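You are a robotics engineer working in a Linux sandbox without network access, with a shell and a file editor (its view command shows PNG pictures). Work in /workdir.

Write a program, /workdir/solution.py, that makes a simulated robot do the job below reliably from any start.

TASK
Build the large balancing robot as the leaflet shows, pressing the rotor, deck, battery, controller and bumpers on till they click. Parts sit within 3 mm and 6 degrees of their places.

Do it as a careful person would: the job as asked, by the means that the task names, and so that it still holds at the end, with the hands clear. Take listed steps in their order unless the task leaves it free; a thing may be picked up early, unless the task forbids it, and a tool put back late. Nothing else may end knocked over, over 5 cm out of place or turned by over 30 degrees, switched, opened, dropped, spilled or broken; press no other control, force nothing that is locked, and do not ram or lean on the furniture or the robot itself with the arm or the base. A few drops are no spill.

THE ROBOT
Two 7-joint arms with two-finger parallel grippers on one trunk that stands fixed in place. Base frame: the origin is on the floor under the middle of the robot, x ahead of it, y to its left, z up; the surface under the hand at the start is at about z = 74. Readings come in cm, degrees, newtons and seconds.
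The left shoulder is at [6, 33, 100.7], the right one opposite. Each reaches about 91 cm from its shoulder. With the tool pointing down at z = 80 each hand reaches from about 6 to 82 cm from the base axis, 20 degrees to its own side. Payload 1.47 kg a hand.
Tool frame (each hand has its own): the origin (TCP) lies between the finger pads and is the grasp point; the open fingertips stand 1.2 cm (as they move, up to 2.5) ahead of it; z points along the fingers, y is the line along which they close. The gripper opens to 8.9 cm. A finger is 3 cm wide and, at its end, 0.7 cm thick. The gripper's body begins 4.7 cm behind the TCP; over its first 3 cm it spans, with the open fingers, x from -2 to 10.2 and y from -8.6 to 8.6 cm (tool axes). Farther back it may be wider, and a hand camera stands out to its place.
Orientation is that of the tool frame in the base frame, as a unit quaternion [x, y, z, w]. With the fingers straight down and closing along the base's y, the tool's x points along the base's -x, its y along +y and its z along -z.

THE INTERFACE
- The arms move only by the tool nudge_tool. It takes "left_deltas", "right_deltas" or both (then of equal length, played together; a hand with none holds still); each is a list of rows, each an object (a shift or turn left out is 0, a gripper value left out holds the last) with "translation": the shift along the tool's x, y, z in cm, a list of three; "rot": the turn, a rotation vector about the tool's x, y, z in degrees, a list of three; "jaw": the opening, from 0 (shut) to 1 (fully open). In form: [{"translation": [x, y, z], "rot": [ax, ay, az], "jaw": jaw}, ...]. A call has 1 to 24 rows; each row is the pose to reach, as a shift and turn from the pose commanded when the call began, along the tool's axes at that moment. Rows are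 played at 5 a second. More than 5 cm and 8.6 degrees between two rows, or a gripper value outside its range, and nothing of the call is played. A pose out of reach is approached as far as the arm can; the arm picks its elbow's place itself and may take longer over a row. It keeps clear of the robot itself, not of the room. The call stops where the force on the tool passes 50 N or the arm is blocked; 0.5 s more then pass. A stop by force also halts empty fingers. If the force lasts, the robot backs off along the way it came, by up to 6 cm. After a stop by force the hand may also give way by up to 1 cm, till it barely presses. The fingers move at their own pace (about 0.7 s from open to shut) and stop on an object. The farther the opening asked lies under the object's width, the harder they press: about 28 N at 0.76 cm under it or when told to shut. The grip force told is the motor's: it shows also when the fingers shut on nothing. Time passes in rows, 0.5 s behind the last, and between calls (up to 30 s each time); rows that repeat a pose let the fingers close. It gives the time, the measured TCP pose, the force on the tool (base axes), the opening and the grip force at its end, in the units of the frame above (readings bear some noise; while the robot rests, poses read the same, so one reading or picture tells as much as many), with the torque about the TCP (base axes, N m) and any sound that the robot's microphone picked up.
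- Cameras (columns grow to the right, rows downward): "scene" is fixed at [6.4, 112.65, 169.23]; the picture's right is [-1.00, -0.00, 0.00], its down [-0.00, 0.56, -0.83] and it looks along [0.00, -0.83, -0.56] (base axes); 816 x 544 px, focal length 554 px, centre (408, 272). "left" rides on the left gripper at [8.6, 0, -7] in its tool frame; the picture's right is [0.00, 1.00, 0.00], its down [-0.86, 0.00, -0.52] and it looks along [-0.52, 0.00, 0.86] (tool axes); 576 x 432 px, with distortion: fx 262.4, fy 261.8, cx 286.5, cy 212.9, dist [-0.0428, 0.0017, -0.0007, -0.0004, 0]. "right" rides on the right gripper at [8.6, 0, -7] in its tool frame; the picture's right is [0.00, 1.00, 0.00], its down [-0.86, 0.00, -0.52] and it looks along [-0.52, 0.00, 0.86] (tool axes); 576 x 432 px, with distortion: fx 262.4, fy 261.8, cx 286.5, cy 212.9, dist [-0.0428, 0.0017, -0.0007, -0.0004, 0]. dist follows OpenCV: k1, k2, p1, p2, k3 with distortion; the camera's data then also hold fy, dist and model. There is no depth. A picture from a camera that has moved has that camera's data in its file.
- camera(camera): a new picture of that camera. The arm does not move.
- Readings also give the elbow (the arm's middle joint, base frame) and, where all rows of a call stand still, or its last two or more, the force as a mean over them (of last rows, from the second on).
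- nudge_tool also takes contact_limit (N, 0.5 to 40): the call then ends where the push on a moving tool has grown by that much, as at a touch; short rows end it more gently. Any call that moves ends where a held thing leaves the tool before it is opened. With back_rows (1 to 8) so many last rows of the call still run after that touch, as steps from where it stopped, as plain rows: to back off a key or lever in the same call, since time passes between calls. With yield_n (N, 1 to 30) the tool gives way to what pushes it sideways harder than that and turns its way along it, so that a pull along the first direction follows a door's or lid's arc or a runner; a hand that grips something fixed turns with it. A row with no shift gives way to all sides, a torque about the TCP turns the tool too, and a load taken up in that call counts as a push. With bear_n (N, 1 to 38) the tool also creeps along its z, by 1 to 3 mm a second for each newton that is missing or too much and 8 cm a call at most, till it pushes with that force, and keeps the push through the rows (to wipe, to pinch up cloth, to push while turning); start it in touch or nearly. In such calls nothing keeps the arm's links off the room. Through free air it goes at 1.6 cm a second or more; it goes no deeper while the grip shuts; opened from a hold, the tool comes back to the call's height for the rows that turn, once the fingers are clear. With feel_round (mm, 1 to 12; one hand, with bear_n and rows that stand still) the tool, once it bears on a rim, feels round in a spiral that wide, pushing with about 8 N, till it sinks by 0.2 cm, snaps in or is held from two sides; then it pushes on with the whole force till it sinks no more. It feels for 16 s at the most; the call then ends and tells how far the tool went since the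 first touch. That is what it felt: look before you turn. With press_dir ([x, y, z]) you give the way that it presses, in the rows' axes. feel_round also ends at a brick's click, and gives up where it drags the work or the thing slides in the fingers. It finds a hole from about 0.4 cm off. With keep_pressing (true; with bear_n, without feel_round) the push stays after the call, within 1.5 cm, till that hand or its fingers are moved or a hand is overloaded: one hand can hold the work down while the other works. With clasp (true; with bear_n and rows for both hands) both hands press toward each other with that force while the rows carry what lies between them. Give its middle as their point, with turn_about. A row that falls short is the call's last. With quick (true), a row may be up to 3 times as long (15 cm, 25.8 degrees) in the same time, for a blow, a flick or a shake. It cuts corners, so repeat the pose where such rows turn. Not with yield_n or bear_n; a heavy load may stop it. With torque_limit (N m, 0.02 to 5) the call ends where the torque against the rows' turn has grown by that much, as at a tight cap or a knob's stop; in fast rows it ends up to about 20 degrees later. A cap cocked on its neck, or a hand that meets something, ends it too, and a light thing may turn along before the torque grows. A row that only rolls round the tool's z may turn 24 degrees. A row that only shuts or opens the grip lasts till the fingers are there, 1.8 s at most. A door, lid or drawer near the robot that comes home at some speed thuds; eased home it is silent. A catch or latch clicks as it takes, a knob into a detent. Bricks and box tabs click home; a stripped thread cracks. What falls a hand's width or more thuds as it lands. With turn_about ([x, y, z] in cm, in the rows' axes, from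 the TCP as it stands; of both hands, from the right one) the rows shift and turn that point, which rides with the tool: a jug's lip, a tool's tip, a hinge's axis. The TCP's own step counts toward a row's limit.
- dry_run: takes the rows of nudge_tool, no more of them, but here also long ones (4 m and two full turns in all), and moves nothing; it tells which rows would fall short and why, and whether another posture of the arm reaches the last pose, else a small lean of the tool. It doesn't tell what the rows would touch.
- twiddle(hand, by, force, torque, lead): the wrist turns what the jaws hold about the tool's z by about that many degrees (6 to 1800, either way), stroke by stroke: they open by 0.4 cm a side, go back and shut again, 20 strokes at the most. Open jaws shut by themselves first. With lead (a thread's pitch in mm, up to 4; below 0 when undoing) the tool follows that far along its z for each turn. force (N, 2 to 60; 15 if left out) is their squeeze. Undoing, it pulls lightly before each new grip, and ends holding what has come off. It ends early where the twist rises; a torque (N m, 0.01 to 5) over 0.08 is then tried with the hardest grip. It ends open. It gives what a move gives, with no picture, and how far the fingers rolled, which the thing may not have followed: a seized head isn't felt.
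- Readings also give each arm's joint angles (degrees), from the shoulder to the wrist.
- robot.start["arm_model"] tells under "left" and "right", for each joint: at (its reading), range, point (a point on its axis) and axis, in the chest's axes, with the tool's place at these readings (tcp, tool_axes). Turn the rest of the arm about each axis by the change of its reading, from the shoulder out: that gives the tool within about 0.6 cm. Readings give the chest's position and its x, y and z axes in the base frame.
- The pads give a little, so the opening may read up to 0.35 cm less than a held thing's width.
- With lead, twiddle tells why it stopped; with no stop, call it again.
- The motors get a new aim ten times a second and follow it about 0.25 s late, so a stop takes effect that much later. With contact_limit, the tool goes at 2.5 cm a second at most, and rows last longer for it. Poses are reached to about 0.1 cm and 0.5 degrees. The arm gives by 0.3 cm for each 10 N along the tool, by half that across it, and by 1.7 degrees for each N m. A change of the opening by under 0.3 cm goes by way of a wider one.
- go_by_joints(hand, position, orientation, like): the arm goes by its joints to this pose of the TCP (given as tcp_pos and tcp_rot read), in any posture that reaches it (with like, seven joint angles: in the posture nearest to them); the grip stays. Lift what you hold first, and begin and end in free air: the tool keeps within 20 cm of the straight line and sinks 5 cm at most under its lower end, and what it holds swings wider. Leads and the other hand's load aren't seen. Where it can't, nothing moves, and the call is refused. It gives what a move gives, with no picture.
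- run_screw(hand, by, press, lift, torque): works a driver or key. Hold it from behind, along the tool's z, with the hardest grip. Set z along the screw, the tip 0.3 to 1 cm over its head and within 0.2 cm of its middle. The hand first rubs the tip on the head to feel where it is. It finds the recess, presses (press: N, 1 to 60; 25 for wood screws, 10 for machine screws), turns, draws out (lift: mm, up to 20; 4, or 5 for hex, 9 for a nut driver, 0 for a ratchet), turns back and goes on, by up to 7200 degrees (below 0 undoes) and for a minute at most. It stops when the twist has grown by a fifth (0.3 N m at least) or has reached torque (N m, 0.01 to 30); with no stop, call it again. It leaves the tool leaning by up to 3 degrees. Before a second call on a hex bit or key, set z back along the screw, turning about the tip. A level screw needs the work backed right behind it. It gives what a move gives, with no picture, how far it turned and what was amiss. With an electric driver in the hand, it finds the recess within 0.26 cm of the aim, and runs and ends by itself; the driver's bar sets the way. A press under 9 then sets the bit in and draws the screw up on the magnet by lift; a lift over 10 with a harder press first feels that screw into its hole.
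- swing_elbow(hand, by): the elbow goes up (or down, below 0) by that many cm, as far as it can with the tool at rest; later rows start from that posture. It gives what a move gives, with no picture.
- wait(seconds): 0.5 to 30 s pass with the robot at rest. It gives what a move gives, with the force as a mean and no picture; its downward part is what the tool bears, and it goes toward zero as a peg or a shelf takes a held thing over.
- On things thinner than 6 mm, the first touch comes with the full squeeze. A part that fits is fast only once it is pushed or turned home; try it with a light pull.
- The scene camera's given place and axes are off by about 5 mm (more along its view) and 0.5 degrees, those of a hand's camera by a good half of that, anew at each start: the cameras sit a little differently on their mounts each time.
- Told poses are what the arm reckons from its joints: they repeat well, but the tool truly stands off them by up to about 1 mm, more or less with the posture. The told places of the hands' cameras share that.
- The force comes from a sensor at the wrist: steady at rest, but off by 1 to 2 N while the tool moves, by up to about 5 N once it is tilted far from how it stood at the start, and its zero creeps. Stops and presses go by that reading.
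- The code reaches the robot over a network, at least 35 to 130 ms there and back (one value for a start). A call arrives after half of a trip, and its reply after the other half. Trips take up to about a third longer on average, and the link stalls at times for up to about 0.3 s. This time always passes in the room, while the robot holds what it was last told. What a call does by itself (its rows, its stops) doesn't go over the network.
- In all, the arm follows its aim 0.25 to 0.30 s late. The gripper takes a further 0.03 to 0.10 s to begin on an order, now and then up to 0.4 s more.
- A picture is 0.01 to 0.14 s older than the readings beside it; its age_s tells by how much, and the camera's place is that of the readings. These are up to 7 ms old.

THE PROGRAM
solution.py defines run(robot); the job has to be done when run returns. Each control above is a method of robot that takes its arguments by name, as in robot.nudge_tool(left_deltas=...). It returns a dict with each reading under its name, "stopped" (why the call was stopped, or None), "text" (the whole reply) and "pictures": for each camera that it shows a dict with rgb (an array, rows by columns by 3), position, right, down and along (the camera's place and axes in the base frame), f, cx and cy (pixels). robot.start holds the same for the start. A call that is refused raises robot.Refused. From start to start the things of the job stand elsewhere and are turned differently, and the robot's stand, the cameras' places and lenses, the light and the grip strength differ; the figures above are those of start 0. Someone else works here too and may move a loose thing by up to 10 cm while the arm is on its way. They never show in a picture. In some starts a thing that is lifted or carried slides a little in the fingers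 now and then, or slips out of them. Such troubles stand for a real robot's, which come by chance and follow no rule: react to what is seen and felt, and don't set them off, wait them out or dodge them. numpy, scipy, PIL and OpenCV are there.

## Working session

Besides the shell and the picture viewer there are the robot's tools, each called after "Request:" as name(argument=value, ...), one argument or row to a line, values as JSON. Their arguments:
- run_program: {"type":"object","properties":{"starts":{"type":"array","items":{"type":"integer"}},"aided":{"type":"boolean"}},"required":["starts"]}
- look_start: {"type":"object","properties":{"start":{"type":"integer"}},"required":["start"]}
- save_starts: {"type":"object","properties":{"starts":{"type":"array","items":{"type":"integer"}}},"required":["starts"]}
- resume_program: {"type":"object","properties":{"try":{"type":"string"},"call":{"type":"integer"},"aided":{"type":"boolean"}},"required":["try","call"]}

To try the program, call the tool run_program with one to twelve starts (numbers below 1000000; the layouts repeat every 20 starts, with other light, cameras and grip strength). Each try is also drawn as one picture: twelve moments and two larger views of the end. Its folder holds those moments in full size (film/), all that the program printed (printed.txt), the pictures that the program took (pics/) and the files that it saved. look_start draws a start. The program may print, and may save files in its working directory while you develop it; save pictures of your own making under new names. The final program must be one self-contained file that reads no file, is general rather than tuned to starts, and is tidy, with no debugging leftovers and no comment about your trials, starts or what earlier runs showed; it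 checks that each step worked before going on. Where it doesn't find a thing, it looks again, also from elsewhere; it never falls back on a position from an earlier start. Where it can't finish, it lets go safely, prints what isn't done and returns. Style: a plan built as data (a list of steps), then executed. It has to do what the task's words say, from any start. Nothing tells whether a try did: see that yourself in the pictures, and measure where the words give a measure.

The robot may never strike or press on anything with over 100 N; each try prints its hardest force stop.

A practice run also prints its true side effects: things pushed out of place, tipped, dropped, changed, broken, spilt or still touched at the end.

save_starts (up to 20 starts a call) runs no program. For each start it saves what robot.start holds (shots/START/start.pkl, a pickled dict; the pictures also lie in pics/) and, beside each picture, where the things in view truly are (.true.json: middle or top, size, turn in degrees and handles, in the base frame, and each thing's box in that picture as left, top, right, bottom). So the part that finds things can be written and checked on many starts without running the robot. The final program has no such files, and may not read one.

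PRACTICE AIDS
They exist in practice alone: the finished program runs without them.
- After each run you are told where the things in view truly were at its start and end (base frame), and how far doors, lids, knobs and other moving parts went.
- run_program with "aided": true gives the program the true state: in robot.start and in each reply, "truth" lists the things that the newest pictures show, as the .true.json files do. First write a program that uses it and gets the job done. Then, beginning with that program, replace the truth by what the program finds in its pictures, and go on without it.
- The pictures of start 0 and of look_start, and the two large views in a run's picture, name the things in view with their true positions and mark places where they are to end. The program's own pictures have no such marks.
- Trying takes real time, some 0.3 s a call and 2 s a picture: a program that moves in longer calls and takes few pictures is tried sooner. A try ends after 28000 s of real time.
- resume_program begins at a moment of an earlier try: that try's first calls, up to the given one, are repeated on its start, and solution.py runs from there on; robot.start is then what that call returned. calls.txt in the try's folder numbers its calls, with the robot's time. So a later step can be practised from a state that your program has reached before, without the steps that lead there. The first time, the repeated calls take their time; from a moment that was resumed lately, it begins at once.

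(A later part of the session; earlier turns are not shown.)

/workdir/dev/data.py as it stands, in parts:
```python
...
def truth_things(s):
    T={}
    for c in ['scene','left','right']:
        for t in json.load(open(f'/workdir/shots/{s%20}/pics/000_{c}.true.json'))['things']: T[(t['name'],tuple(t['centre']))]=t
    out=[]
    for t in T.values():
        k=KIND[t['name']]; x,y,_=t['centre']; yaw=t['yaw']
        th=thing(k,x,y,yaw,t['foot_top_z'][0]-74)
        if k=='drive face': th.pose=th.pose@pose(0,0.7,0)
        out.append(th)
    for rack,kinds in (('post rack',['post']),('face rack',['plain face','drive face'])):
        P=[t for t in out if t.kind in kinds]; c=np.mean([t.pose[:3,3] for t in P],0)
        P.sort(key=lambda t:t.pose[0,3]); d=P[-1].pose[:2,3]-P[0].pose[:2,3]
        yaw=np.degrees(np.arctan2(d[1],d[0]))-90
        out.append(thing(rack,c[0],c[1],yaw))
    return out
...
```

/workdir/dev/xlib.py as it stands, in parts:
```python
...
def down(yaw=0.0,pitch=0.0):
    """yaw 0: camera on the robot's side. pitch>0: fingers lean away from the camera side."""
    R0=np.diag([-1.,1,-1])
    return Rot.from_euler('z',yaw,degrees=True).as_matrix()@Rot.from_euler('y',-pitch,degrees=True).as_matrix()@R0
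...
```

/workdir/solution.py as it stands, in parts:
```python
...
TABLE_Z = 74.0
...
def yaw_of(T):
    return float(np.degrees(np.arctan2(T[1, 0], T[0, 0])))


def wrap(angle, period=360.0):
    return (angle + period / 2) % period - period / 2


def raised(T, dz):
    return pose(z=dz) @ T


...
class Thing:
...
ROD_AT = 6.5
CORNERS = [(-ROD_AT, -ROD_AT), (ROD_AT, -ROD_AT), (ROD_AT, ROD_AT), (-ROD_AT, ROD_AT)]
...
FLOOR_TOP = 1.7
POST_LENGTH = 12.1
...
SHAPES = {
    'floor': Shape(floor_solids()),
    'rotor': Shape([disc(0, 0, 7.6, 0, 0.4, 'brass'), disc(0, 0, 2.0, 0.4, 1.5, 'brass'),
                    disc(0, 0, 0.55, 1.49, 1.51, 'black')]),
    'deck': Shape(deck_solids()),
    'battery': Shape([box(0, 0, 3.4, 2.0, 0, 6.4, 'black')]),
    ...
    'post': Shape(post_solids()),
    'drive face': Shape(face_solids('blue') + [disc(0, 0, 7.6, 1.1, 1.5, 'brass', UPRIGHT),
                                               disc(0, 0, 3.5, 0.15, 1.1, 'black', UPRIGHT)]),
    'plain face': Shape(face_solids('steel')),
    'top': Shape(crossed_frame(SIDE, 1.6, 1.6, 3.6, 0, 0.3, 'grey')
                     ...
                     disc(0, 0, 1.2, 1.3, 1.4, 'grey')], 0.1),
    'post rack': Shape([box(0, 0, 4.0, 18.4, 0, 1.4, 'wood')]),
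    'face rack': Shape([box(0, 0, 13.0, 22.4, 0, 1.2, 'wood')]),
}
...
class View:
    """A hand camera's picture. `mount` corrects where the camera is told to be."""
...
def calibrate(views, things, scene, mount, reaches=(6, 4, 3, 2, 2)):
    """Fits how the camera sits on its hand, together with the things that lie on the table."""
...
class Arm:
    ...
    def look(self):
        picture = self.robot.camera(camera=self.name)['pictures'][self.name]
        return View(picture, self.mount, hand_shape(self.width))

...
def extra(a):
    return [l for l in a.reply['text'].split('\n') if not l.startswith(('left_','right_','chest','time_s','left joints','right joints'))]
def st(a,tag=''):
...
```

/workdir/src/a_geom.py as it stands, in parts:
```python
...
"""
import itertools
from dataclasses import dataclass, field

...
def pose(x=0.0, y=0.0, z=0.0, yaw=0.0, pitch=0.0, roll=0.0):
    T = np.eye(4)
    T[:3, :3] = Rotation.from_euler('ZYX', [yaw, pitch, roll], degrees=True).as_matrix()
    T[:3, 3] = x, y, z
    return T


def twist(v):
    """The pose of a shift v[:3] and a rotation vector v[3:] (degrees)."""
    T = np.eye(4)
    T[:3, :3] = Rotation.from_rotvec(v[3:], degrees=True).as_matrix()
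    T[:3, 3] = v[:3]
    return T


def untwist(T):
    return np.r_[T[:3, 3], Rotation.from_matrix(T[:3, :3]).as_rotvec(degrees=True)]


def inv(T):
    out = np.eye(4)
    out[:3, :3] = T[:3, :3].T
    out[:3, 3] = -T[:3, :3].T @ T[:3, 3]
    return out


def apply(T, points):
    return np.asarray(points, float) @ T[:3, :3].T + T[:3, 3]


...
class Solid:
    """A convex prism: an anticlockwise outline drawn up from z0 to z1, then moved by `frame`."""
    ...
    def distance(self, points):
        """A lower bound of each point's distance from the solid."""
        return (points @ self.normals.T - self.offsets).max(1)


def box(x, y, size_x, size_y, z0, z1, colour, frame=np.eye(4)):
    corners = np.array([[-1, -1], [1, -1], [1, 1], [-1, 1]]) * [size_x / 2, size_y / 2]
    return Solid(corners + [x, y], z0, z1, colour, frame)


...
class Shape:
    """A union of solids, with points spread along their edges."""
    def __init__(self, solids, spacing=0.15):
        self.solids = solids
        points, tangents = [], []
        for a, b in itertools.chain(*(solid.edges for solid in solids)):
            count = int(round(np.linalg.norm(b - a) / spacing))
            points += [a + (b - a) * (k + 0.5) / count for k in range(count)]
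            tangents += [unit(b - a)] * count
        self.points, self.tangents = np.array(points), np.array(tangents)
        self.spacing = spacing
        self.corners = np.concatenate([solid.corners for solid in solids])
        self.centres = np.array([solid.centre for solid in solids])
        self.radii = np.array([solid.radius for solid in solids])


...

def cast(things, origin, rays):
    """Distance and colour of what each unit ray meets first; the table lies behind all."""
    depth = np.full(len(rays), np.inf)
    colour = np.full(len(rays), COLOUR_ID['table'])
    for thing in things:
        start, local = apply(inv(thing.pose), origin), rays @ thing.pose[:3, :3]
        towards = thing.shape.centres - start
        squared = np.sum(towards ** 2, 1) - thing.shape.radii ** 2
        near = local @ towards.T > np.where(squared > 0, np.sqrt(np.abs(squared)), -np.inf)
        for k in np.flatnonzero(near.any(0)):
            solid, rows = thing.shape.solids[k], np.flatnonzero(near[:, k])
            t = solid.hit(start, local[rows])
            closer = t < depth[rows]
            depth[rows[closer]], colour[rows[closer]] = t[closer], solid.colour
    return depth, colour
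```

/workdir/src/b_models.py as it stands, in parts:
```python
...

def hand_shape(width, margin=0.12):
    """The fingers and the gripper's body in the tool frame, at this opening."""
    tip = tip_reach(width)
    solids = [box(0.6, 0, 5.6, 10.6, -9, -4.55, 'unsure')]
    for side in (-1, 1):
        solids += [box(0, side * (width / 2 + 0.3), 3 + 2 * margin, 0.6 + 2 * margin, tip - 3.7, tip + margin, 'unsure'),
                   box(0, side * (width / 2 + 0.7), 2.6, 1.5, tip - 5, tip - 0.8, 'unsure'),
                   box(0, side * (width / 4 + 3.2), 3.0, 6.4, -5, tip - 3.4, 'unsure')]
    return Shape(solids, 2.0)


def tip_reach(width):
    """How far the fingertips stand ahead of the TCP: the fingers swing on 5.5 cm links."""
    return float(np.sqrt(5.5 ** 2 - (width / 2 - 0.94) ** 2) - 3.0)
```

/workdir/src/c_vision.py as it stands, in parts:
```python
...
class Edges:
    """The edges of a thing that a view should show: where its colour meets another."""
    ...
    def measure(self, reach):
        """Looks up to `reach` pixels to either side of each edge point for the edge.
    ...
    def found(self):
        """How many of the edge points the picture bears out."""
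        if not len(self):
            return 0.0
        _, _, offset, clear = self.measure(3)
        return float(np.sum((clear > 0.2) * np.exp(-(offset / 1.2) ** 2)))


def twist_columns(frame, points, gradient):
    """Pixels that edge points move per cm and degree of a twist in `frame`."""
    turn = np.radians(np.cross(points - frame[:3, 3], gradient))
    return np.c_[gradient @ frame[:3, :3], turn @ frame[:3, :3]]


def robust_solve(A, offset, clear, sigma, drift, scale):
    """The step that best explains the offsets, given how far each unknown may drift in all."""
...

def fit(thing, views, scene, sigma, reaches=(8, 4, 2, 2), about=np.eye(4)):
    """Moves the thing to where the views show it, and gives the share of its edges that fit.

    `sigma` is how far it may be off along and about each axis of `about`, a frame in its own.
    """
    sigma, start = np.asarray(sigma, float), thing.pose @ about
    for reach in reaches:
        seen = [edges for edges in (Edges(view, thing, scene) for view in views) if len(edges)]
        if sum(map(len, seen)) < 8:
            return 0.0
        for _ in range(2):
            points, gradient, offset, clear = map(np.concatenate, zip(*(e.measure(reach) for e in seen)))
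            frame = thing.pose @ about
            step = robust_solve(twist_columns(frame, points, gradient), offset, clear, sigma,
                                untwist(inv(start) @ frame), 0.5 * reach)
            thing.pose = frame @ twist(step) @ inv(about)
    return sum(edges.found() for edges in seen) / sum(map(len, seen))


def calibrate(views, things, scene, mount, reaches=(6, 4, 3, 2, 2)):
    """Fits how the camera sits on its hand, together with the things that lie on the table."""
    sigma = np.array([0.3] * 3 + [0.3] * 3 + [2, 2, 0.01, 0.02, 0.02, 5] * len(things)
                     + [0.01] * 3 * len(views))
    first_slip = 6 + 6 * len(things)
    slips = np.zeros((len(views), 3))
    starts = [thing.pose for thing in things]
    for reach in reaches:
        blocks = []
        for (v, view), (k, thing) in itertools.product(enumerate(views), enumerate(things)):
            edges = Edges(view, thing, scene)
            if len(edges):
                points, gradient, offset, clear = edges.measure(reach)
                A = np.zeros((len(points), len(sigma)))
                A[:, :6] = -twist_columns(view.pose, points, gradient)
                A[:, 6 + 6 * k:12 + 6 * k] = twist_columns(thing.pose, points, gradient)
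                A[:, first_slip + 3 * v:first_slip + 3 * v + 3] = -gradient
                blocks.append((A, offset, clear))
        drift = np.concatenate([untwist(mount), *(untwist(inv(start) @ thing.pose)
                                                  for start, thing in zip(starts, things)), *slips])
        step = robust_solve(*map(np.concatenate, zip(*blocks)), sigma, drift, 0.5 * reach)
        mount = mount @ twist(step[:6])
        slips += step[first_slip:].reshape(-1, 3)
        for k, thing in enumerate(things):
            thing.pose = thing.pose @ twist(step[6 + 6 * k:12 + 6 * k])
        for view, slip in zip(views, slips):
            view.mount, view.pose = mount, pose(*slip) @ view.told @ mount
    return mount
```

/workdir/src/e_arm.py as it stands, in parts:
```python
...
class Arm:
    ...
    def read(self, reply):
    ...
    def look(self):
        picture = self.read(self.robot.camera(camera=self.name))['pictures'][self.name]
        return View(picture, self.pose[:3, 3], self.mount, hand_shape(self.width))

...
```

View /workdir/v/m.png

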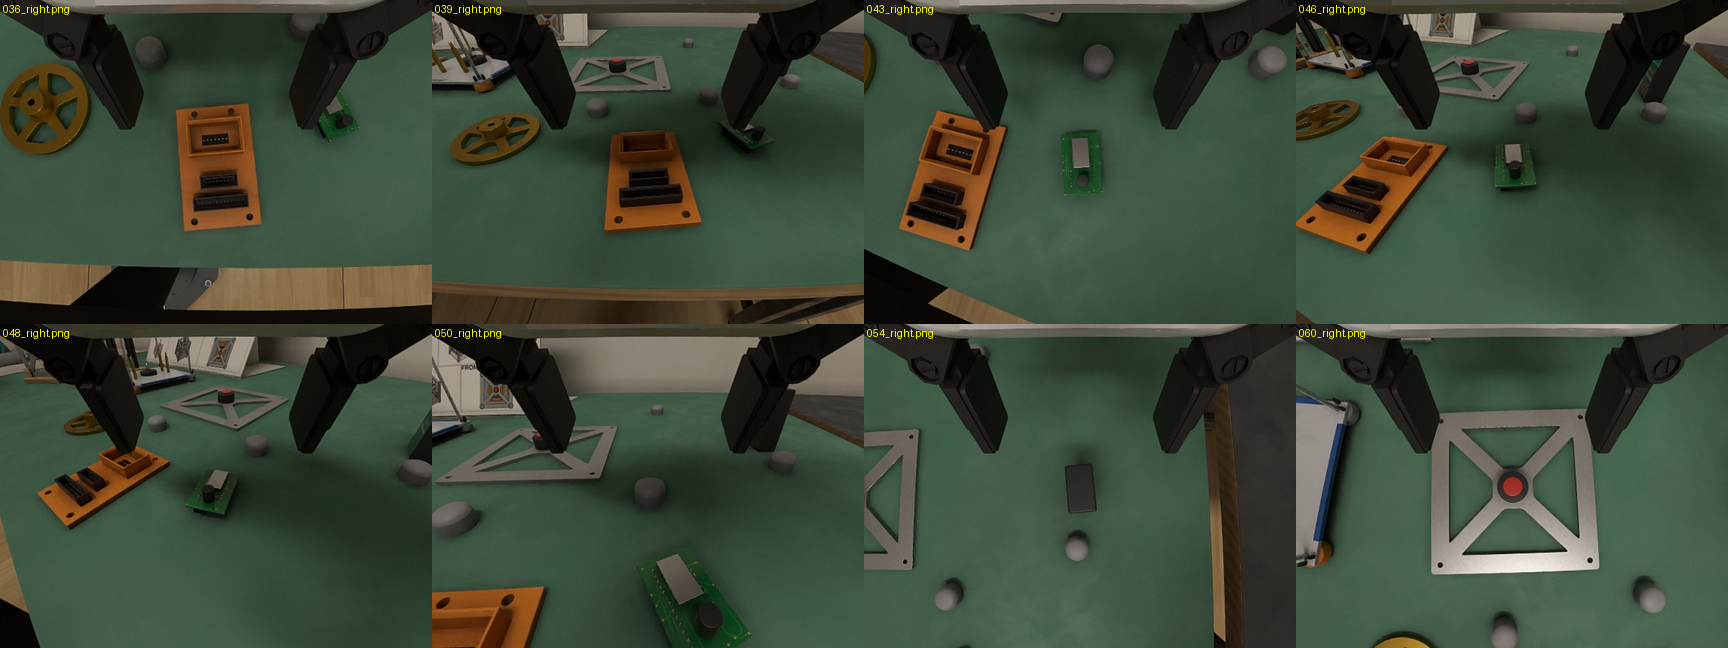

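```bash
cd /workdir && python - <<'E'
import re
s=open('src/c_vision.py').read()
old=s[s.index('def fit(thing'):s.index('def calibrate')]
new='''def fit(things, views, scene, sigma, reaches=(8, 4, 2, 2), frame=None):
    """Moves the things, as one, to where the views show them; gives the share of edges that fit.

    `sigma` is how far they may be off along and about each axis of `frame` (the first thing's).
    """
    sigma = np.asarray(sigma, float)
    start = frame = things[0].pose if frame is None else frame
    for reach in reaches:
        seen = [edges for view in views for thing in things if len(edges := Edges(view, thing, scene))]
        if sum(map(len, seen)) < 8:
            return 0.0
        for _ in range(2):
            points, gradient, offset, clear = map(np.concatenate, zip(*(e.measure(reach) for e in seen)))
            step = robust_solve(twist_columns(frame, points, gradient), offset, clear, sigma,
                                untwist(inv(start) @ frame), 0.5 * reach)
            move(things, frame @ twist(step) @ inv(frame))
            frame = frame @ twist(step)
    return sum(edges.found() for edges in seen) / sum(map(len, seen))


'''
s=s.replace(old,new)
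open('src/c_vision.py','w').write(s)
s=open('src/a_geom.py').read()
s=s.replace('''def cast(things, origin, rays):''','''def move(things, change):
    for thing in things:
        thing.pose = change @ thing.pose


def gap(a, b):
    """The room between two things, or a lower bound of it; below 0 where they overlap."""
    room = 5.0
    for one, other in ((a, b), (b, a)):
        points = apply(inv(other.pose) @ one.pose, one.shape.outline)
        low, high = other.shape.corners.min(0), other.shape.corners.max(0)
        points = points[np.all((points > low - room) & (points < high + room), 1)]
        if len(points):
            room = min(room, *(solid.distance(points).min() for solid in other.shape.solids))
    return room


def cast(things, origin, rays):''')
s=s.replace('''        self.centres = np.array([solid.centre''','''        self.outline = np.r_[self.corners, self.points[::max(1, int(0.6 / spacing))]]
        self.centres = np.array([solid.centre''')
open('src/a_geom.py','w').write(s)
s=open('src/b_models.py').read()
old=s[s.index('def hand_shape'):]
new='''def tip_reach(width):
    """How far the fingertips stand ahead of the TCP: the fingers swing on 5.5 cm links."""
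    return float(np.sqrt(5.5 ** 2 - (width / 2 - 0.94) ** 2) - 3.0)


@functools.cache
def hand_mask(width, margin=0.12):
    """What of the gripper hides things from its camera at this opening, in the tool frame."""
    tip = tip_reach(width)
    solids = [box(0.6, 0, 5.6, 10.6, -9, -4.55, 'unsure')]
    for side in (-1, 1):
        solids += [box(0, side * (width / 2 + 0.3), 3 + 2 * margin, 0.6 + 2 * margin, tip - 3.7, tip + margin, 'unsure'),
                   box(0, side * (width / 2 + 0.7), 2.6, 1.5, tip - 5, tip - 0.8, 'unsure'),
                   box(0, side * (width / 4 + 3.2), 3.0, 6.4, -5, tip - 3.4, 'unsure')]
    return Shape(solids, 2.0)


@functools.cache
def hand_body(width, fingers=True):
    """The room that the gripper and its camera take at this opening, drawn on far up the arm."""
    solids = [box(0, 0, 7.2, 10.8, -30, -4.7, 'black'), box(7.3, 0, 7.8, 3.0, -30, -6.1, 'black'),
              box(-4.6, 0, 3.0, 3.2, -30, -7.9, 'black')]
    for yaw in (0, 180):
        frame = pose(yaw=yaw) @ pose(y=width / 2, z=tip_reach(width), yaw=90, roll=-90)
        solids.append(Solid([(0, 3.4), (1.6, 3.4), (5.2, 5.6), (5.2, 30), (0, 30)], -1.5, 1.5, 'black', frame))
        if fingers:
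            solids.append(Solid([(0, 0), (0.6, 0), (1.2, 1), (1.2, 3.4), (0, 3.4)], -1.5, 1.5, 'black', frame))
    return Shape(solids, 0.6)
'''
s=s.replace(old,new)
open('src/b_models.py','w').write(s)
s=open('src/a_geom.py').read()
s=s.replace('import itertools\n','import functools\nimport itertools\n')
open('src/a_geom.py','w').write(s)
for f in ('src/e_arm.py','dev/data.py'):
    s=open(f).read().replace('hand_shape(self.width)','hand_mask(round(self.width, 1))').replace('hand_shape(','hand_mask(')
    open(f,'w').write(s)
E
cd dev && python - <<'E'
from dv import *
H=hand_body(3.0)
for s in H.solids: print(s.corners.min(0),s.corners.max(0), s.distance(s.centre[None]))
print(len(H.outline))
E
```

```text
[ -3.6  -5.4 -30. ] [ 3.6  5.4 -4.7] [-3.6]
[  3.4  -1.5 -30. ] [11.2  1.5 -6.1] [-1.5]
[ -6.1  -1.6 -30. ] [-3.1  1.6 -7.9] [-1.5]
[ -1.5     1.5   -27.529] [ 1.5    6.7   -0.929] [-1.5]
[-1.5    1.5   -0.929] [1.5   2.7   2.471] [-0.6]
[ -1.5    -6.7   -27.529] [ 1.5   -1.5   -0.929] [-1.5]
[-1.5   -2.7   -0.929] [ 1.5   -1.5    2.471] [-0.6]
1348
```

```bash
cd /workdir && cat > src/e_arm.py <<'E'


# ---------------------------------------------------------------- the arms

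SHOULDERS = {'left': np.array([6.0, 33.0, 100.7]), 'right': np.array([6.0, -33.0, 100.7])}
WRIST_BEHIND, WRIST_ASIDE, ARM_SPAN = 24.7, 7.6, 63.3
ROLL_GAP = 25.0
FULL_WIDTH = 8.88
GIVE = 0.03
DOWN = pose(pitch=180)


def tool_pose(x, y, z, yaw, lean=0.0):
    """Fingers down. At yaw 0 the camera is on the robot's side; `lean` lifts the fingers from it."""
    return pose(x, y, z, yaw) @ pose(pitch=-lean) @ DOWN


def tool_yaw(T):
    return float(np.degrees(np.arctan2(-T[0, 1], T[1, 1])))


def at_height(T, z):
    return raised(T, z - T[2, 3])


def eased(count):
    """Shares of a way of `count` full steps, with a half step at each end."""
    if count <= 0.5:
        return np.array([1.0])
    steps = np.r_[0.5, np.ones(int(np.ceil(count)) - 1), 0.5]
    return np.cumsum(steps) / steps.sum()


def line(start, end, step=4.6):
    """A straight path in rows of at most `step` cm and 8 degrees."""
    change = untwist(inv(start) @ end)
    count = max(np.linalg.norm(change[:3]) / step, np.linalg.norm(change[3:]) / 8.0)
    return [start @ twist(change * share) for share in eased(count)]


class Arm:
    """One arm with its gripper and camera."""

    def __init__(self, robot, name):
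        self.robot, self.name = robot, name
        self.shoulder = SHOULDERS[name]
        self.mount = np.eye(4)
        self.clicks = 0
        self.read(robot.start)

    def read(self, reply):
        self.pose = np.eye(4)
        self.pose[:3, :3] = Rotation.from_quat(reply[self.name + '_tcp_rot']).as_matrix()
        self.pose[:3, 3] = reply[self.name + '_tcp_pos']
        self.force = np.array(reply[self.name + '_ft_force'], float)
        self.width = reply[self.name + '_width']
        self.stopped = reply['stopped']
        self.reply = reply
        return reply

    def look(self):
        picture = self.read(self.robot.camera(camera=self.name))['pictures'][self.name]
        return View(picture, self.pose[:3, 3], self.mount, hand_mask(round(self.width, 1)))

    def bearing(self, T):
        dx, dy = T[:2, 3] - self.shoulder[:2]
        return float(np.degrees(np.arctan2(dy, dx)))

    def roll(self, T):
        """The last joint's turn from the middle of its range, with the elbow upright."""
        return wrap(tool_yaw(T) - self.bearing(T) - 180)

    def rolled(self, x, y, z, roll, lean=0.0):
        return tool_pose(x, y, z, self.bearing(pose(x, y)) + roll + 180, lean)

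    def stretch(self, T):
        """Distance from the shoulder to the wrist with the tool at T."""
        towards = T[:3, 3] - WRIST_BEHIND * T[:3, 2] - self.shoulder
        along = towards @ T[:3, 2]
        return float(np.hypot(along, np.linalg.norm(towards - along * T[:3, 2]) - WRIST_ASIDE))

    def reaches(self, T):
        return 20 < self.stretch(T) <= ARM_SPAN and abs(self.roll(T)) <= 180 - ROLL_GAP

    def play(self, poses, width=None, **options):
        """One call that takes the tool through these poses."""
        rows = []
        for T in poses:
            step = untwist(inv(self.pose) @ T)
            rows.append({'translation': step[:3].tolist(), 'rot': step[3:].tolist()})
            if width is not None:
                rows[-1]['jaw'] = float(np.clip(width / FULL_WIDTH, 0, 1))
        return self.read(self.robot.nudge_tool(**{self.name + '_deltas': rows}, **options))

    def follow(self, poses, width=None, **options):
        """Plays a path of any length; False if the arm was stopped on it."""
        for first in range(0, len(poses), 22):
            chunk = poses[first:first + 22]
            lead = line(self.pose, chunk[0])[:-1] if first else []
            self.play([*lead, *chunk][:24], width, **options)
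            if self.stopped:
                return False
        return True

    def go(self, T, step=4.6, **options):
        return self.follow(line(self.pose, T, step), **options)

    def grip(self, width):
        self.play([self.pose] * 3, width)

    def sweep(self, start, end):
        """A path round the shoulder on which the last joint stays off its stops."""
        def polar(T):
            lean = np.degrees(np.arcsin(np.clip(T[2, 0], -1, 1)))
            return np.array([np.linalg.norm(T[:2, 3] - self.shoulder[:2]), self.bearing(T), T[2, 3],
                             self.roll(T), lean])

        a, b = polar(start), polar(end)
        change = b - a
        distance = np.linalg.norm([change[0], np.radians(change[1]) * max(a[0], b[0]), change[2]])
        turn = np.hypot(change[1] + change[3], change[4])
        path = []
        for share in eased(max(distance / 4.5, turn / 8.0))[:-1]:
            radius, bearing, z, roll, lean = a + share * change
            x, y = self.shoulder[:2] + radius * pose(yaw=bearing)[:2, 0]
            path.append(self.rolled(x, y, z, roll, lean))
        return [*path, end]

    def route(self, end, height, start=None):
        """Up to a safe height, over to above `end` and down to it."""
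        start = self.pose if start is None else start
        above_start, above_end = (at_height(T, max(height, T[2, 3])) for T in (start, end))
        return [*line(start, above_start), *self.sweep(above_start, above_end), *line(above_end, end)]
E
cat > src/f_plan.py <<'E'


# ---------------------------------------------------------------- the plan

@dataclass(frozen=True)
class Handling:
    """How a kind of part is gripped, in its own frame, and how it goes onto the assembly."""
    spot: tuple          # x and y of the grip, and the height of the fingertips
    widths: dict         # its width between the fingers, by the tool's yaw
    turns: int           # the yaw after which it looks the same again
    entry: float = 0.0   # how far above its seat it first meets the assembly
    clicks: bool = False


def all_round(width):
    return dict.fromkeys(range(0, 360, 15), width)


HANDLING = {
    'floor': Handling((0, 0, FLOOR_TOP + 0.05), {90: 3.58, 270: 3.58}, 360),
    'rotor': Handling((0, 0, 0.55), all_round(2.0), 15, 1.6, True),
    'deck': Handling((0, 1.6, 0.5), {90: 3.95, 270: 3.95}, 360, 0.9, True),
    'battery': Handling((0, 0, 3.6), {0: 2.0, 90: 3.4, 180: 2.0, 270: 3.4}, 360, 1.2, True),
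    'controller': Handling((0, 0, 0.3), {90: 4.2, 270: 4.2}, 360, 0.9, True),
    'post': Handling((0, 0, 9.3), dict.fromkeys((0, 90, 180, 270), 1.6), 90, 13.4),
    'drive face': Handling((0, 0, 10.3), {0: 0.3, 180: 0.3}, 360, 12.1),
    'plain face': Handling((0, 0, 10.3), {0: 0.3, 180: 0.3}, 180, 12.1),
    'top': Handling((0, 0, 0.42), all_round(2.5), 90, 1.3),
    'bumper': Handling((0, 0, 0.2), all_round(2.19), 15, 1.0, True),
}
ROUND = ('rotor', 'bumper')


@dataclass(frozen=True)
class Step:
    """A part and its seat in the frame of the floor plate."""
    kind: str
    seat: np.ndarray


DECK_Z, TOP_Z = 4.8, FLOOR_TOP + POST_LENGTH
PLAN = [
    Step('rotor', pose(0, 0, 2.5)),
    Step('deck', pose(0, 0.075, DECK_Z)),
    Step('battery', pose(0, 2.025, DECK_Z + 0.4)),
    Step('controller', pose(0, -1.9, DECK_Z + 0.4)),
    *(Step('post', pose(x, y, FLOOR_TOP)) for x, y in CORNERS),
    Step('drive face', pose(0, ROD_AT, FLOOR_TOP)),
    Step('drive face', pose(ROD_AT, 0, FLOOR_TOP, -90)),
    Step('plain face', pose(0, -ROD_AT, FLOOR_TOP)),
    Step('plain face', pose(-ROD_AT, 0, FLOOR_TOP, 90)),
    Step('top', pose(0, 0, TOP_Z)),
    *(Step('bumper', pose(x, y, TOP_Z + 0.3)) for x, y in CORNERS),
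]


# ---------------------------------------------------------------- choosing hand and grip

CLEAR_Z = TABLE_Z + 16.5
PICK_OPENING, RELEASE_OPENING = 1.6, 0.8


@dataclass
class Grip:
    arm: Arm
    tool: np.ndarray     # the tool's pose in the part's frame
    width: float

    def safe_height(self):
        """The TCP's height at which the part passes over everything."""
        return CLEAR_Z + self.tool[2, 3]


def grips(arm, kind, leans=(0,)):
    x, y, z = HANDLING[kind].spot
    for (yaw, width), lean in itertools.product(HANDLING[kind].widths.items(), leans):
        tips = tool_pose(x, y, z + 1.5 * abs(np.sin(np.radians(lean))), yaw, lean)
        yield Grip(arm, tips @ pose(z=-tip_reach(width)), width)


def alike(kind, T):
    """All the poses in which a part looks as it does at T."""
    return [T @ pose(yaw=yaw) for yaw in range(0, 360, HANDLING[kind].turns)]


def awkwardness(grip, where, opening, obstacles):
    """How bad it is to work with this grip on a part at `where`; inf if it cannot be done."""
    arm, tool = grip.arm, where @ grip.tool
    above = at_height(tool, max(grip.safe_height(), tool[2, 3] + 2))
    if not (arm.reaches(tool) and arm.reaches(above)):
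        return np.inf
    hand = Thing('hand', hand_body(round(grip.width + opening, 1)), tool)
    room = min(5.0, *(gap(hand, other) for other in obstacles))
    if room < 0.15:
        return np.inf
    return 1 / room + (arm.roll(tool) / 150) ** 4 + max(0, arm.stretch(above) - 55) / 5 + 10 * abs(tool[2, 0])
E
cat > dev/trace.py <<'E'


# ================= dev tracing
import time, pickle
T0=time.time()
def pp(T):
    e=Rotation.from_matrix(T[:3,:3]).as_euler('ZYX',degrees=True)
    return '(%.2f %.2f %.2f | %.2f %.2f %.2f)'%(*T[:3,3],*e)
LOGF=open('trace.txt','w')
def log(*a):
    print(*a,file=LOGF,flush=True)
def extra(reply):
    return [l[:150] for l in reply['text'].split('\n') if l and not l.startswith(('left_','right_','chest','time_s'))]
VIEWS=[]
_play,_look=Arm.play,Arm.look
NCALL=[0]
def play(self,poses,width=None,**o):
    r=_play(self,poses,width,**o); NCALL[0]+=1
    e=untwist(inv(poses[-1])@self.pose)
    log('  #%d %s t=%.1f n=%d w=%s %s -> %.2f %.2f %.2f err %s F %s w %.2f g %.0f'%(NCALL[0],self.name[0],r['time_s'],len(poses),width and round(width,1),o or '',*self.pose[:3,3],np.round(e,2),self.force,self.width,r[self.name+'_grip_force']),*extra(r))
    return r
def look(self):
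    v=_look(self); NCALL[0]+=1; v.n=NCALL[0]
    log('  #%d %s look'%(NCALL[0],self.name[0]),np.round(untwist(inv(self.pose)@v.tool),2)[3:],np.round(self.reply['pictures'][self.name]['position']-v.told[:3,3],2))
    VIEWS.append((NCALL[0],self.name,self.pose.copy(),self.width,self.mount.copy()))
    pickle.dump(VIEWS,open('views.pkl','wb'))
    return v
Arm.play,Arm.look=play,look
FITS=[]
_fit=fit
def fit(things,views,scene,sigma,reaches=(8,4,2,2),frame=None):
    before=things[0].pose.copy(); rec=[(t.kind,t.pose.copy()) for t in scene]
    s=_fit(things,views,scene,sigma,reaches,frame)
    if len(views)<=2:
        log('     fit %s x%d share %.2f %s moved %s'%(things[0].kind,len(things),s,pp(things[0].pose),np.round(untwist(inv(before)@things[0].pose),2)))
        FITS.append(([v.n for v in views],[(t.kind,t.pose.copy()) for t in things],[(t.kind,t.pose.copy()) for t in scene if t not in things],s))
        pickle.dump(FITS,open('fits.pkl','wb'))
    return s
KIND={'cube floor plate':'floor','slotted post':'post','plain face':'plain face','blue drive face':'drive face','cube top plate':'top','brass rotor':'rotor','orange deck':'deck','black battery':'battery','green controller':'controller','round bumper':'bumper'}
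E
cat > dev/x1.py <<'E'
def truth_scene(items):
    out=[]
    for t in items:
        k=KIND[t['name']]; x,y,_=t['centre']
        th=Thing(k,SHAPES[k],pose(x,y,t['foot_top_z'][0],t['yaw']))
        if k=='drive face': th.pose=th.pose@pose(0,0.7,0)
        out.append(th)
    for rack,kinds in (('post rack',['post']),('face rack',['plain face','drive face'])):
        P=[t for t in out if t.kind in kinds]; c=np.mean([t.pose[:3,3] for t in P],0)
        P.sort(key=lambda t:t.pose[0,3]); d=P[-1].pose[:2,3]-P[0].pose[:2,3]
        out.append(Thing(rack,SHAPES[rack],pose(c[0],c[1],TABLE_Z,np.degrees(np.arctan2(d[1],d[0]))-90)))
    return out
def level(things):
    T=things[0].pose; move(things,pose(T[0,3],T[1,3],TABLE_Z,yaw_of(T))@inv(T))
class X:
    def __init__(s,robot):
        s.robot=robot; s.arms=[Arm(robot,'right'),Arm(robot,'left')]
        s.scene=truth_scene(robot.start['truth'])
        s.assembly=[t for t in s.scene if t.kind=='floor']
    def park(s,a):
        T=a.rolled(32,52*np.sign(a.shoulder[1]),106,0)
        if np.linalg.norm(T[:3,3]-a.pose[:3,3])>1: a.follow(a.route(T,95))
    def calib(s):
        for a,(x,y) in zip(s.arms,((45,-20),(46,8))):
            if a.name=='left': s.park(s.arms[0])
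            else: s.park(s.arms[1])
            V=[]
            for r in ([-135,-45,45,135] if a.roll(a.pose)<0 else [135,45,-45,-135]):
                a.follow(a.route(a.rolled(x,y,101,r),95),width=FULL_WIDTH); V.append(a.look())
            a.mount=calibrate(V,[t for t in s.scene if t.kind in('floor','top','deck','rotor')],s.scene,a.mount)
            log('mount',a.name,np.round(untwist(a.mount),3))
    def choose(s,step):
        seat=s.assembly[0].pose@step.seat; best=(np.inf,)
        for thing in [t for t in s.scene if t.kind==step.kind and t not in s.assembly]:
            if thing.kind in ROUND: thing.pose=pose(*thing.pose[:3,3],yaw_of(seat))
            others=[t for t in s.scene if t is not thing]; memo={}
            for a in s.arms:
                for g in grips(a,step.kind):
                    c=awkwardness(g,thing.pose,PICK_OPENING,others)
                    if c>=best[0]: continue
                    for goal in alike(step.kind,seat):
                        key=(a.name,round(tool_yaw(goal@g.tool)%360))
                        if key not in memo: memo[key]=awkwardness(g,goal,RELEASE_OPENING,others)+(0 if abs(wrap(key[1]-yaw_of(seat),90))<2 else 1)
                        if c+memo[key]<best[0]: best=(c+memo[key],thing,g,inv(s.assembly[0].pose)@goal)
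        log('choose',step.kind,round(best[0],2),best[2].arm.name,'rel yaw',round(tool_yaw(best[2].tool)))
        return best[1:]
    def pick(s,thing,g):
        a=g.arm; s.park([b for b in s.arms if b is not a][0])
        top=thing.shape.corners[:,2].max()-HANDLING[thing.kind].spot[2]
        a.follow(a.route(raised(thing.pose@g.tool,top+2.5),CLEAR_Z+2.5),width=FULL_WIDTH if thing.pose[2,3]>75 else g.width+3)
        v=a.look(); fit([thing],[v],s.scene,(1,1,0.05,0.3,0.3,0.01 if thing.kind in ROUND else 5))
        T=thing.pose@g.tool; T=tool_pose(*T[:3,3],tool_yaw(T))
        a.follow(line(a.pose,raised(T,top+1))+[raised(T,top+1)]*2,width=g.width+PICK_OPENING)
        a.follow(line(a.pose,raised(T,0.5))+line(raised(T,0.5),T,0.15),contact_limit=4)
        a.grip(0)
        hold=inv(a.pose)@thing.pose
        hold=pose(y=-apply(hold,[*HANDLING[thing.kind].spot])[1])@hold
        v=a.look(); thing.pose=v.tool@hold
        fit([thing],[v],s.scene,(0.1,0.05,0.05,0.3,0.3,0.01 if thing.kind in ROUND else 1),(4,2,2),v.tool)
        hold=inv(v.tool)@thing.pose; log('hold',pp(hold))
        a.go(raised(a.pose,3),0.6,contact_limit=15)
        return hold
    def align(s,thing,g,seat,hold):
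        a=g.arm; H=HANDLING[thing.kind]
        level(s.assembly)
        a.follow(a.route(raised(s.assembly[0].pose@seat@inv(hold),H.entry+1.0),g.safe_height()))
        for k in range(3):
            v=a.look(); thing.pose=v.tool@hold
            fit([thing],[v],s.scene,(0.1,0.05,0.05,0.3,0.3,0.01 if thing.kind in ROUND else 1),(4,2,2),v.tool)
            hold=inv(v.tool)@thing.pose; log('hold',pp(hold))
            level(s.assembly)
            fit(s.assembly,[v],s.scene,(0.5,0.5,0.1,0.1,0.1,2))
            goal=raised(s.assembly[0].pose@seat,H.entry+0.5)
            e=untwist(inv(goal)@thing.pose); log('off',np.round(e,3))
            if k and np.hypot(e[0],e[1])<0.03: break
            a.play([goal@inv(hold)@inv(v.tool)@a.pose]*2)
        return hold,inv(v.tool)@s.assembly[0].pose@seat,a.pose.copy()
    def insert(s,thing,g,seat,hold,rel,T):
        a=g.arm; H=HANDLING[thing.kind]
        home=at_height(a.pose,(T@rel@inv(hold))[2,3]); f0=a.force[2]
        rep=lambda tag: log('   >>',tag,'above seat %.2f'%(a.pose[2,3]-home[2,3]),'push %.1f'%(a.force[2]-f0))
        ok=a.go(raised(home,max(H.entry-1.2,-0.5)),0.1,contact_limit=4); rep('entry')
        if ok and H.entry>3:
            ok=a.go(raised(home,1.0),0.5,contact_limit=6); rep('slide')
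        if ok:
            a.go(raised(home,-0.6),0.1,contact_limit=4); rep('touch')
        a.look()
        if H.clicks:
            for n in (8,14,22,32):
                a.play([a.pose]*5,bear_n=n); rep('bear %d'%n)
                if 'click' in a.reply['text']: break
            a.play([raised(a.pose,0.03*(a.force[2]-f0))]*2); rep('relax')
        v=a.look()
        a.grip(g.width+RELEASE_OPENING); a.go(raised(a.pose,4),1.0); a.grip(g.width+3)
        v=a.look(); level(s.assembly); thing.pose=s.assembly[0].pose@seat
        fit(s.assembly,[v],s.scene,(0.5,0.5,0.1,0.1,0.1,2))
        thing.pose=s.assembly[0].pose@seat
        fit([thing],[v],s.scene,(0.1,0.1,0.5,1,1,0.01 if thing.kind in ROUND else 2))
        log('PLACED',thing.kind,pp(inv(s.assembly[0].pose)@thing.pose),'plan',pp(seat))
        s.assembly.append(thing)
def run(robot):
    x=X(robot); x.calib()
    for step in PLAN[:NSTEPS]:
        log('=====',step.kind,'real %.0f'%(time.time()-T0))
        thing,g,seat=x.choose(step)
        hold=x.pick(thing,g)
        x.insert(thing,g,seat,*x.align(thing,g,seat,hold))
    for a in x.arms: x.park(a)
NSTEPS=4
E
cat src/[a-y]_*.py dev/trace.py dev/x1.py > solution.py && python -c "import ast;ast.parse(open('solution.py').read())"
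```

```text
(no output)
```

Request:
run_program(
  starts=[0],
  aided=true,
)

```text
start 0: the program crashed; ended at 10 s after 4 calls; force stops 0; side effects: none; picture: runs/008_start0/film.png
truly, at the start (base frame, cm): cube floor plate middle [53.2, 5.8, 81.5], turned -97.0 degrees; slotted post middle [43.0, 18.3, 81.4], turned -90.0 degrees; slotted post middle [47.6, 18.3, 81.4], turned -90.0 degrees; slotted post middle [52.2, 18.3, 81.4], turned -90.0 degrees; slotted post middle [56.8, 18.3, 81.4], turned -90.0 degrees; plain face middle [39.2, 33.2, 81.2], turned -65.0 degrees; plain face middle [44.2, 35.6, 81.2], turned -65.0 degrees; blue drive face middle [48.6, 37.6, 81.2], turned -65.0 degrees; blue drive face middle [53.7, 39.9, 81.2], turned -65.0 degrees; cube top plate middle [51.8, -17.3, 74.9], turned -178.0 degrees; brass rotor middle [35.2, -8.0, 74.7], turned 114.0 degrees; orange deck middle [30.6, -22.0, 74.8], turned -85.0 degrees; black battery middle [52.5, -41.7, 77.2], turned -174.0 degrees; green controller middle [34.7, -30.5, 75.0], turned -156.0 degrees; round bumper middle [42.4, -29.0, 74.7], turned 125.0 degrees; round bumper middle [67.6, -30.2, 74.7], turned 163.0 degrees
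truly, at the end (base frame, cm): cube floor plate middle [53.2, 5.8, 81.5], turned -97.0 degrees; slotted post middle [43.0, 18.3, 81.4], turned -90.0 degrees; slotted post middle [47.6, 18.3, 81.4], turned -90.0 degrees; slotted post middle [52.2, 18.3, 81.4], turned -90.0 degrees; slotted post middle [56.8, 18.3, 81.4], turned -90.0 degrees; plain face middle [39.2, 33.2, 81.2], turned -65.0 degrees; plain face middle [44.2, 35.6, 81.2], turned -65.0 degrees; blue drive face middle [48.6, 37.6, 81.2], turned -65.0 degrees; blue drive face middle [53.7, 39.9, 81.2], turned -65.0 degrees; cube top plate middle [51.8, -17.3, 74.9], turned -178.0 degrees; brass rotor middle [35.2, -8.0, 74.7], turned 114.0 degrees; orange deck middle [30.6, -22.0, 74.8], turned -85.0 degrees; black battery middle [52.5, -41.7, 77.2], turned -174.0 degrees; green controller middle [34.7, -30.5, 75.0], turned -156.0 degrees; round bumper middle [42.4, -29.0, 74.7], turned 125.0 degrees; round bumper middle [67.6, -30.2, 74.7], turned 163.0 degrees
Traceback (most recent call last):
  File "solution.py", line 970, in run
    x=X(robot); x.calib()
                ~~~~~~~^^
  File "solution.py", line 897, in calib
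    a.follow(a.route(a.rolled(x,y,101,r),95),width=FULL_WIDTH); V.append(a.look())
                                                                         ~~~~~~^^
  File "solution.py", line 852, in look
    v=_look(self); NCALL[0]+=1; v.n=NCALL[0]
  File "solution.py", line 662, in look
    picture = self.read(self.robot.camera(camera=self.name))['pictures'][self.name]
              ~~~~~~~~~^^^^^^^^^^^^^^^^^^^^^^^^^^^^^^^^^^^^^
  File "solution.py", line 653, in read
    self.pose[:3, :3] = Rotation.from_quat(reply[self.name + '_tcp_rot']).as_matrix()
                                           ~~~~~^^^^^^^^^^^^^^^^^^^^^^^^
KeyError: 'right_tcp_rot'
```

```bash
cd /workdir && python - <<'E'
s=open('src/e_arm.py').read()
s=s.replace("picture = self.read(self.robot.camera(camera=self.name))['pictures'][self.name]","picture = self.robot.camera(camera=self.name)['pictures'][self.name]")
open('src/e_arm.py','w').write(s)
s=open('dev/trace.py').read()
s=s.replace("not l.startswith(('left_','right_','chest','time_s'))","not l.startswith(('left_','right_','chest','time_s','left joints','right joints'))")
s=s.replace("""    v=_look(self); NCALL[0]+=1; v.n=NCALL[0]
""","""    got=[]; rb=self.robot
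    class P:
        def camera(_,**k): got.append(rb.camera(**k)); return got[0]
    self.robot=P(); v=_look(self); self.robot=rb; NCALL[0]+=1; v.n=NCALL[0]; v.camtold=got[0]['pictures'][self.name]['position']
""").replace("self.reply['pictures'][self.name]['position']","v.camtold")
open('dev/trace.py','w').write(s)
E
cat src/[a-y]_*.py dev/trace.py dev/x1.py > solution.py
```

```text
(no output)
```

Request:
run_program(
  starts=[0],
  aided=true,
)

```text
start 0: the program crashed; ended at 144 s after 84 calls; force stops 0; side effects: bot battery is still touched; picture: runs/009_start0/film.png
truly, at the start (base frame, cm): cube floor plate middle [53.2, 5.8, 81.5], turned -97.0 degrees; slotted post middle [43.0, 18.3, 81.4], turned -90.0 degrees; slotted post middle [47.6, 18.3, 81.4], turned -90.0 degrees; slotted post middle [52.2, 18.3, 81.4], turned -90.0 degrees; slotted post middle [56.8, 18.3, 81.4], turned -90.0 degrees; plain face middle [39.2, 33.2, 81.2], turned -65.0 degrees; plain face middle [44.2, 35.6, 81.2], turned -65.0 degrees; blue drive face middle [48.6, 37.6, 81.2], turned -65.0 degrees; blue drive face middle [53.7, 39.9, 81.2], turned -65.0 degrees; cube top plate middle [51.8, -17.3, 74.9], turned -178.0 degrees; brass rotor middle [35.2, -8.0, 74.7], turned 114.0 degrees; orange deck middle [30.6, -22.0, 74.8], turned -85.0 degrees; black battery middle [52.5, -41.7, 77.2], turned -174.0 degrees; green controller middle [34.7, -30.5, 75.0], turned -156.0 degrees; round bumper middle [42.4, -29.0, 74.7], turned 125.0 degrees; round bumper middle [67.6, -30.2, 74.7], turned 163.0 degrees
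truly, at the end (base frame, cm): cube floor plate middle [53.2, 5.7, 81.5], turned -97.0 degrees; slotted post middle [43.0, 18.3, 81.4], turned -90.0 degrees; slotted post middle [47.6, 18.3, 81.4], turned -90.0 degrees; slotted post middle [52.2, 18.3, 81.4], turned -90.0 degrees; slotted post middle [56.8, 18.3, 81.4], turned -90.0 degrees; plain face middle [39.2, 33.2, 81.2], turned -65.0 degrees; plain face middle [44.2, 35.6, 81.2], turned -65.0 degrees; blue drive face middle [48.6, 37.6, 81.2], turned -65.0 degrees; blue drive face middle [53.7, 39.9, 81.2], turned -65.0 degrees; cube top plate middle [51.8, -17.3, 74.9], turned -178.0 degrees; brass rotor middle [53.2, 5.8, 77.4], turned 129.0 degrees; orange deck middle [53.2, 5.7, 79.6], turned -97.0 degrees; black battery middle [55.2, 5.2, 93.6], turned -97.0 degrees; green controller middle [34.7, -30.5, 75.0], turned -156.0 degrees; round bumper middle [67.6, -30.2, 74.7], turned 163.0 degrees; round bumper middle [39.5, -16.7, 74.7], turned -67.0 degrees
Traceback (most recent call last):
  File "solution.py", line 978, in run
    x.insert(thing,g,seat,*x.align(thing,g,seat,hold))
                           ~~~~~~~^^^^^^^^^^^^^^^^^^^
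  File "solution.py", line 947, in align
    a.play([goal@inv(hold)@inv(v.tool)@a.pose]*2)
    ~~~~~~^^^^^^^^^^^^^^^^^^^^^^^^^^^^^^^^^^^^^^^
  File "solution.py", line 847, in play
    r=_play(self,poses,width,**o); NCALL[0]+=1
  File "solution.py", line 693, in play
    return self.read(self.robot.nudge_tool(**{self.name + '_deltas': rows}, **options))
                     ~~~~~~~~~~~~~~~~~~~~~^^^^^^^^^^^^^^^^^^^^^^^^^^^^^^^^^^^^^^^^^^^^
Refused: row 1 steps farther than a row can; nothing moved
```

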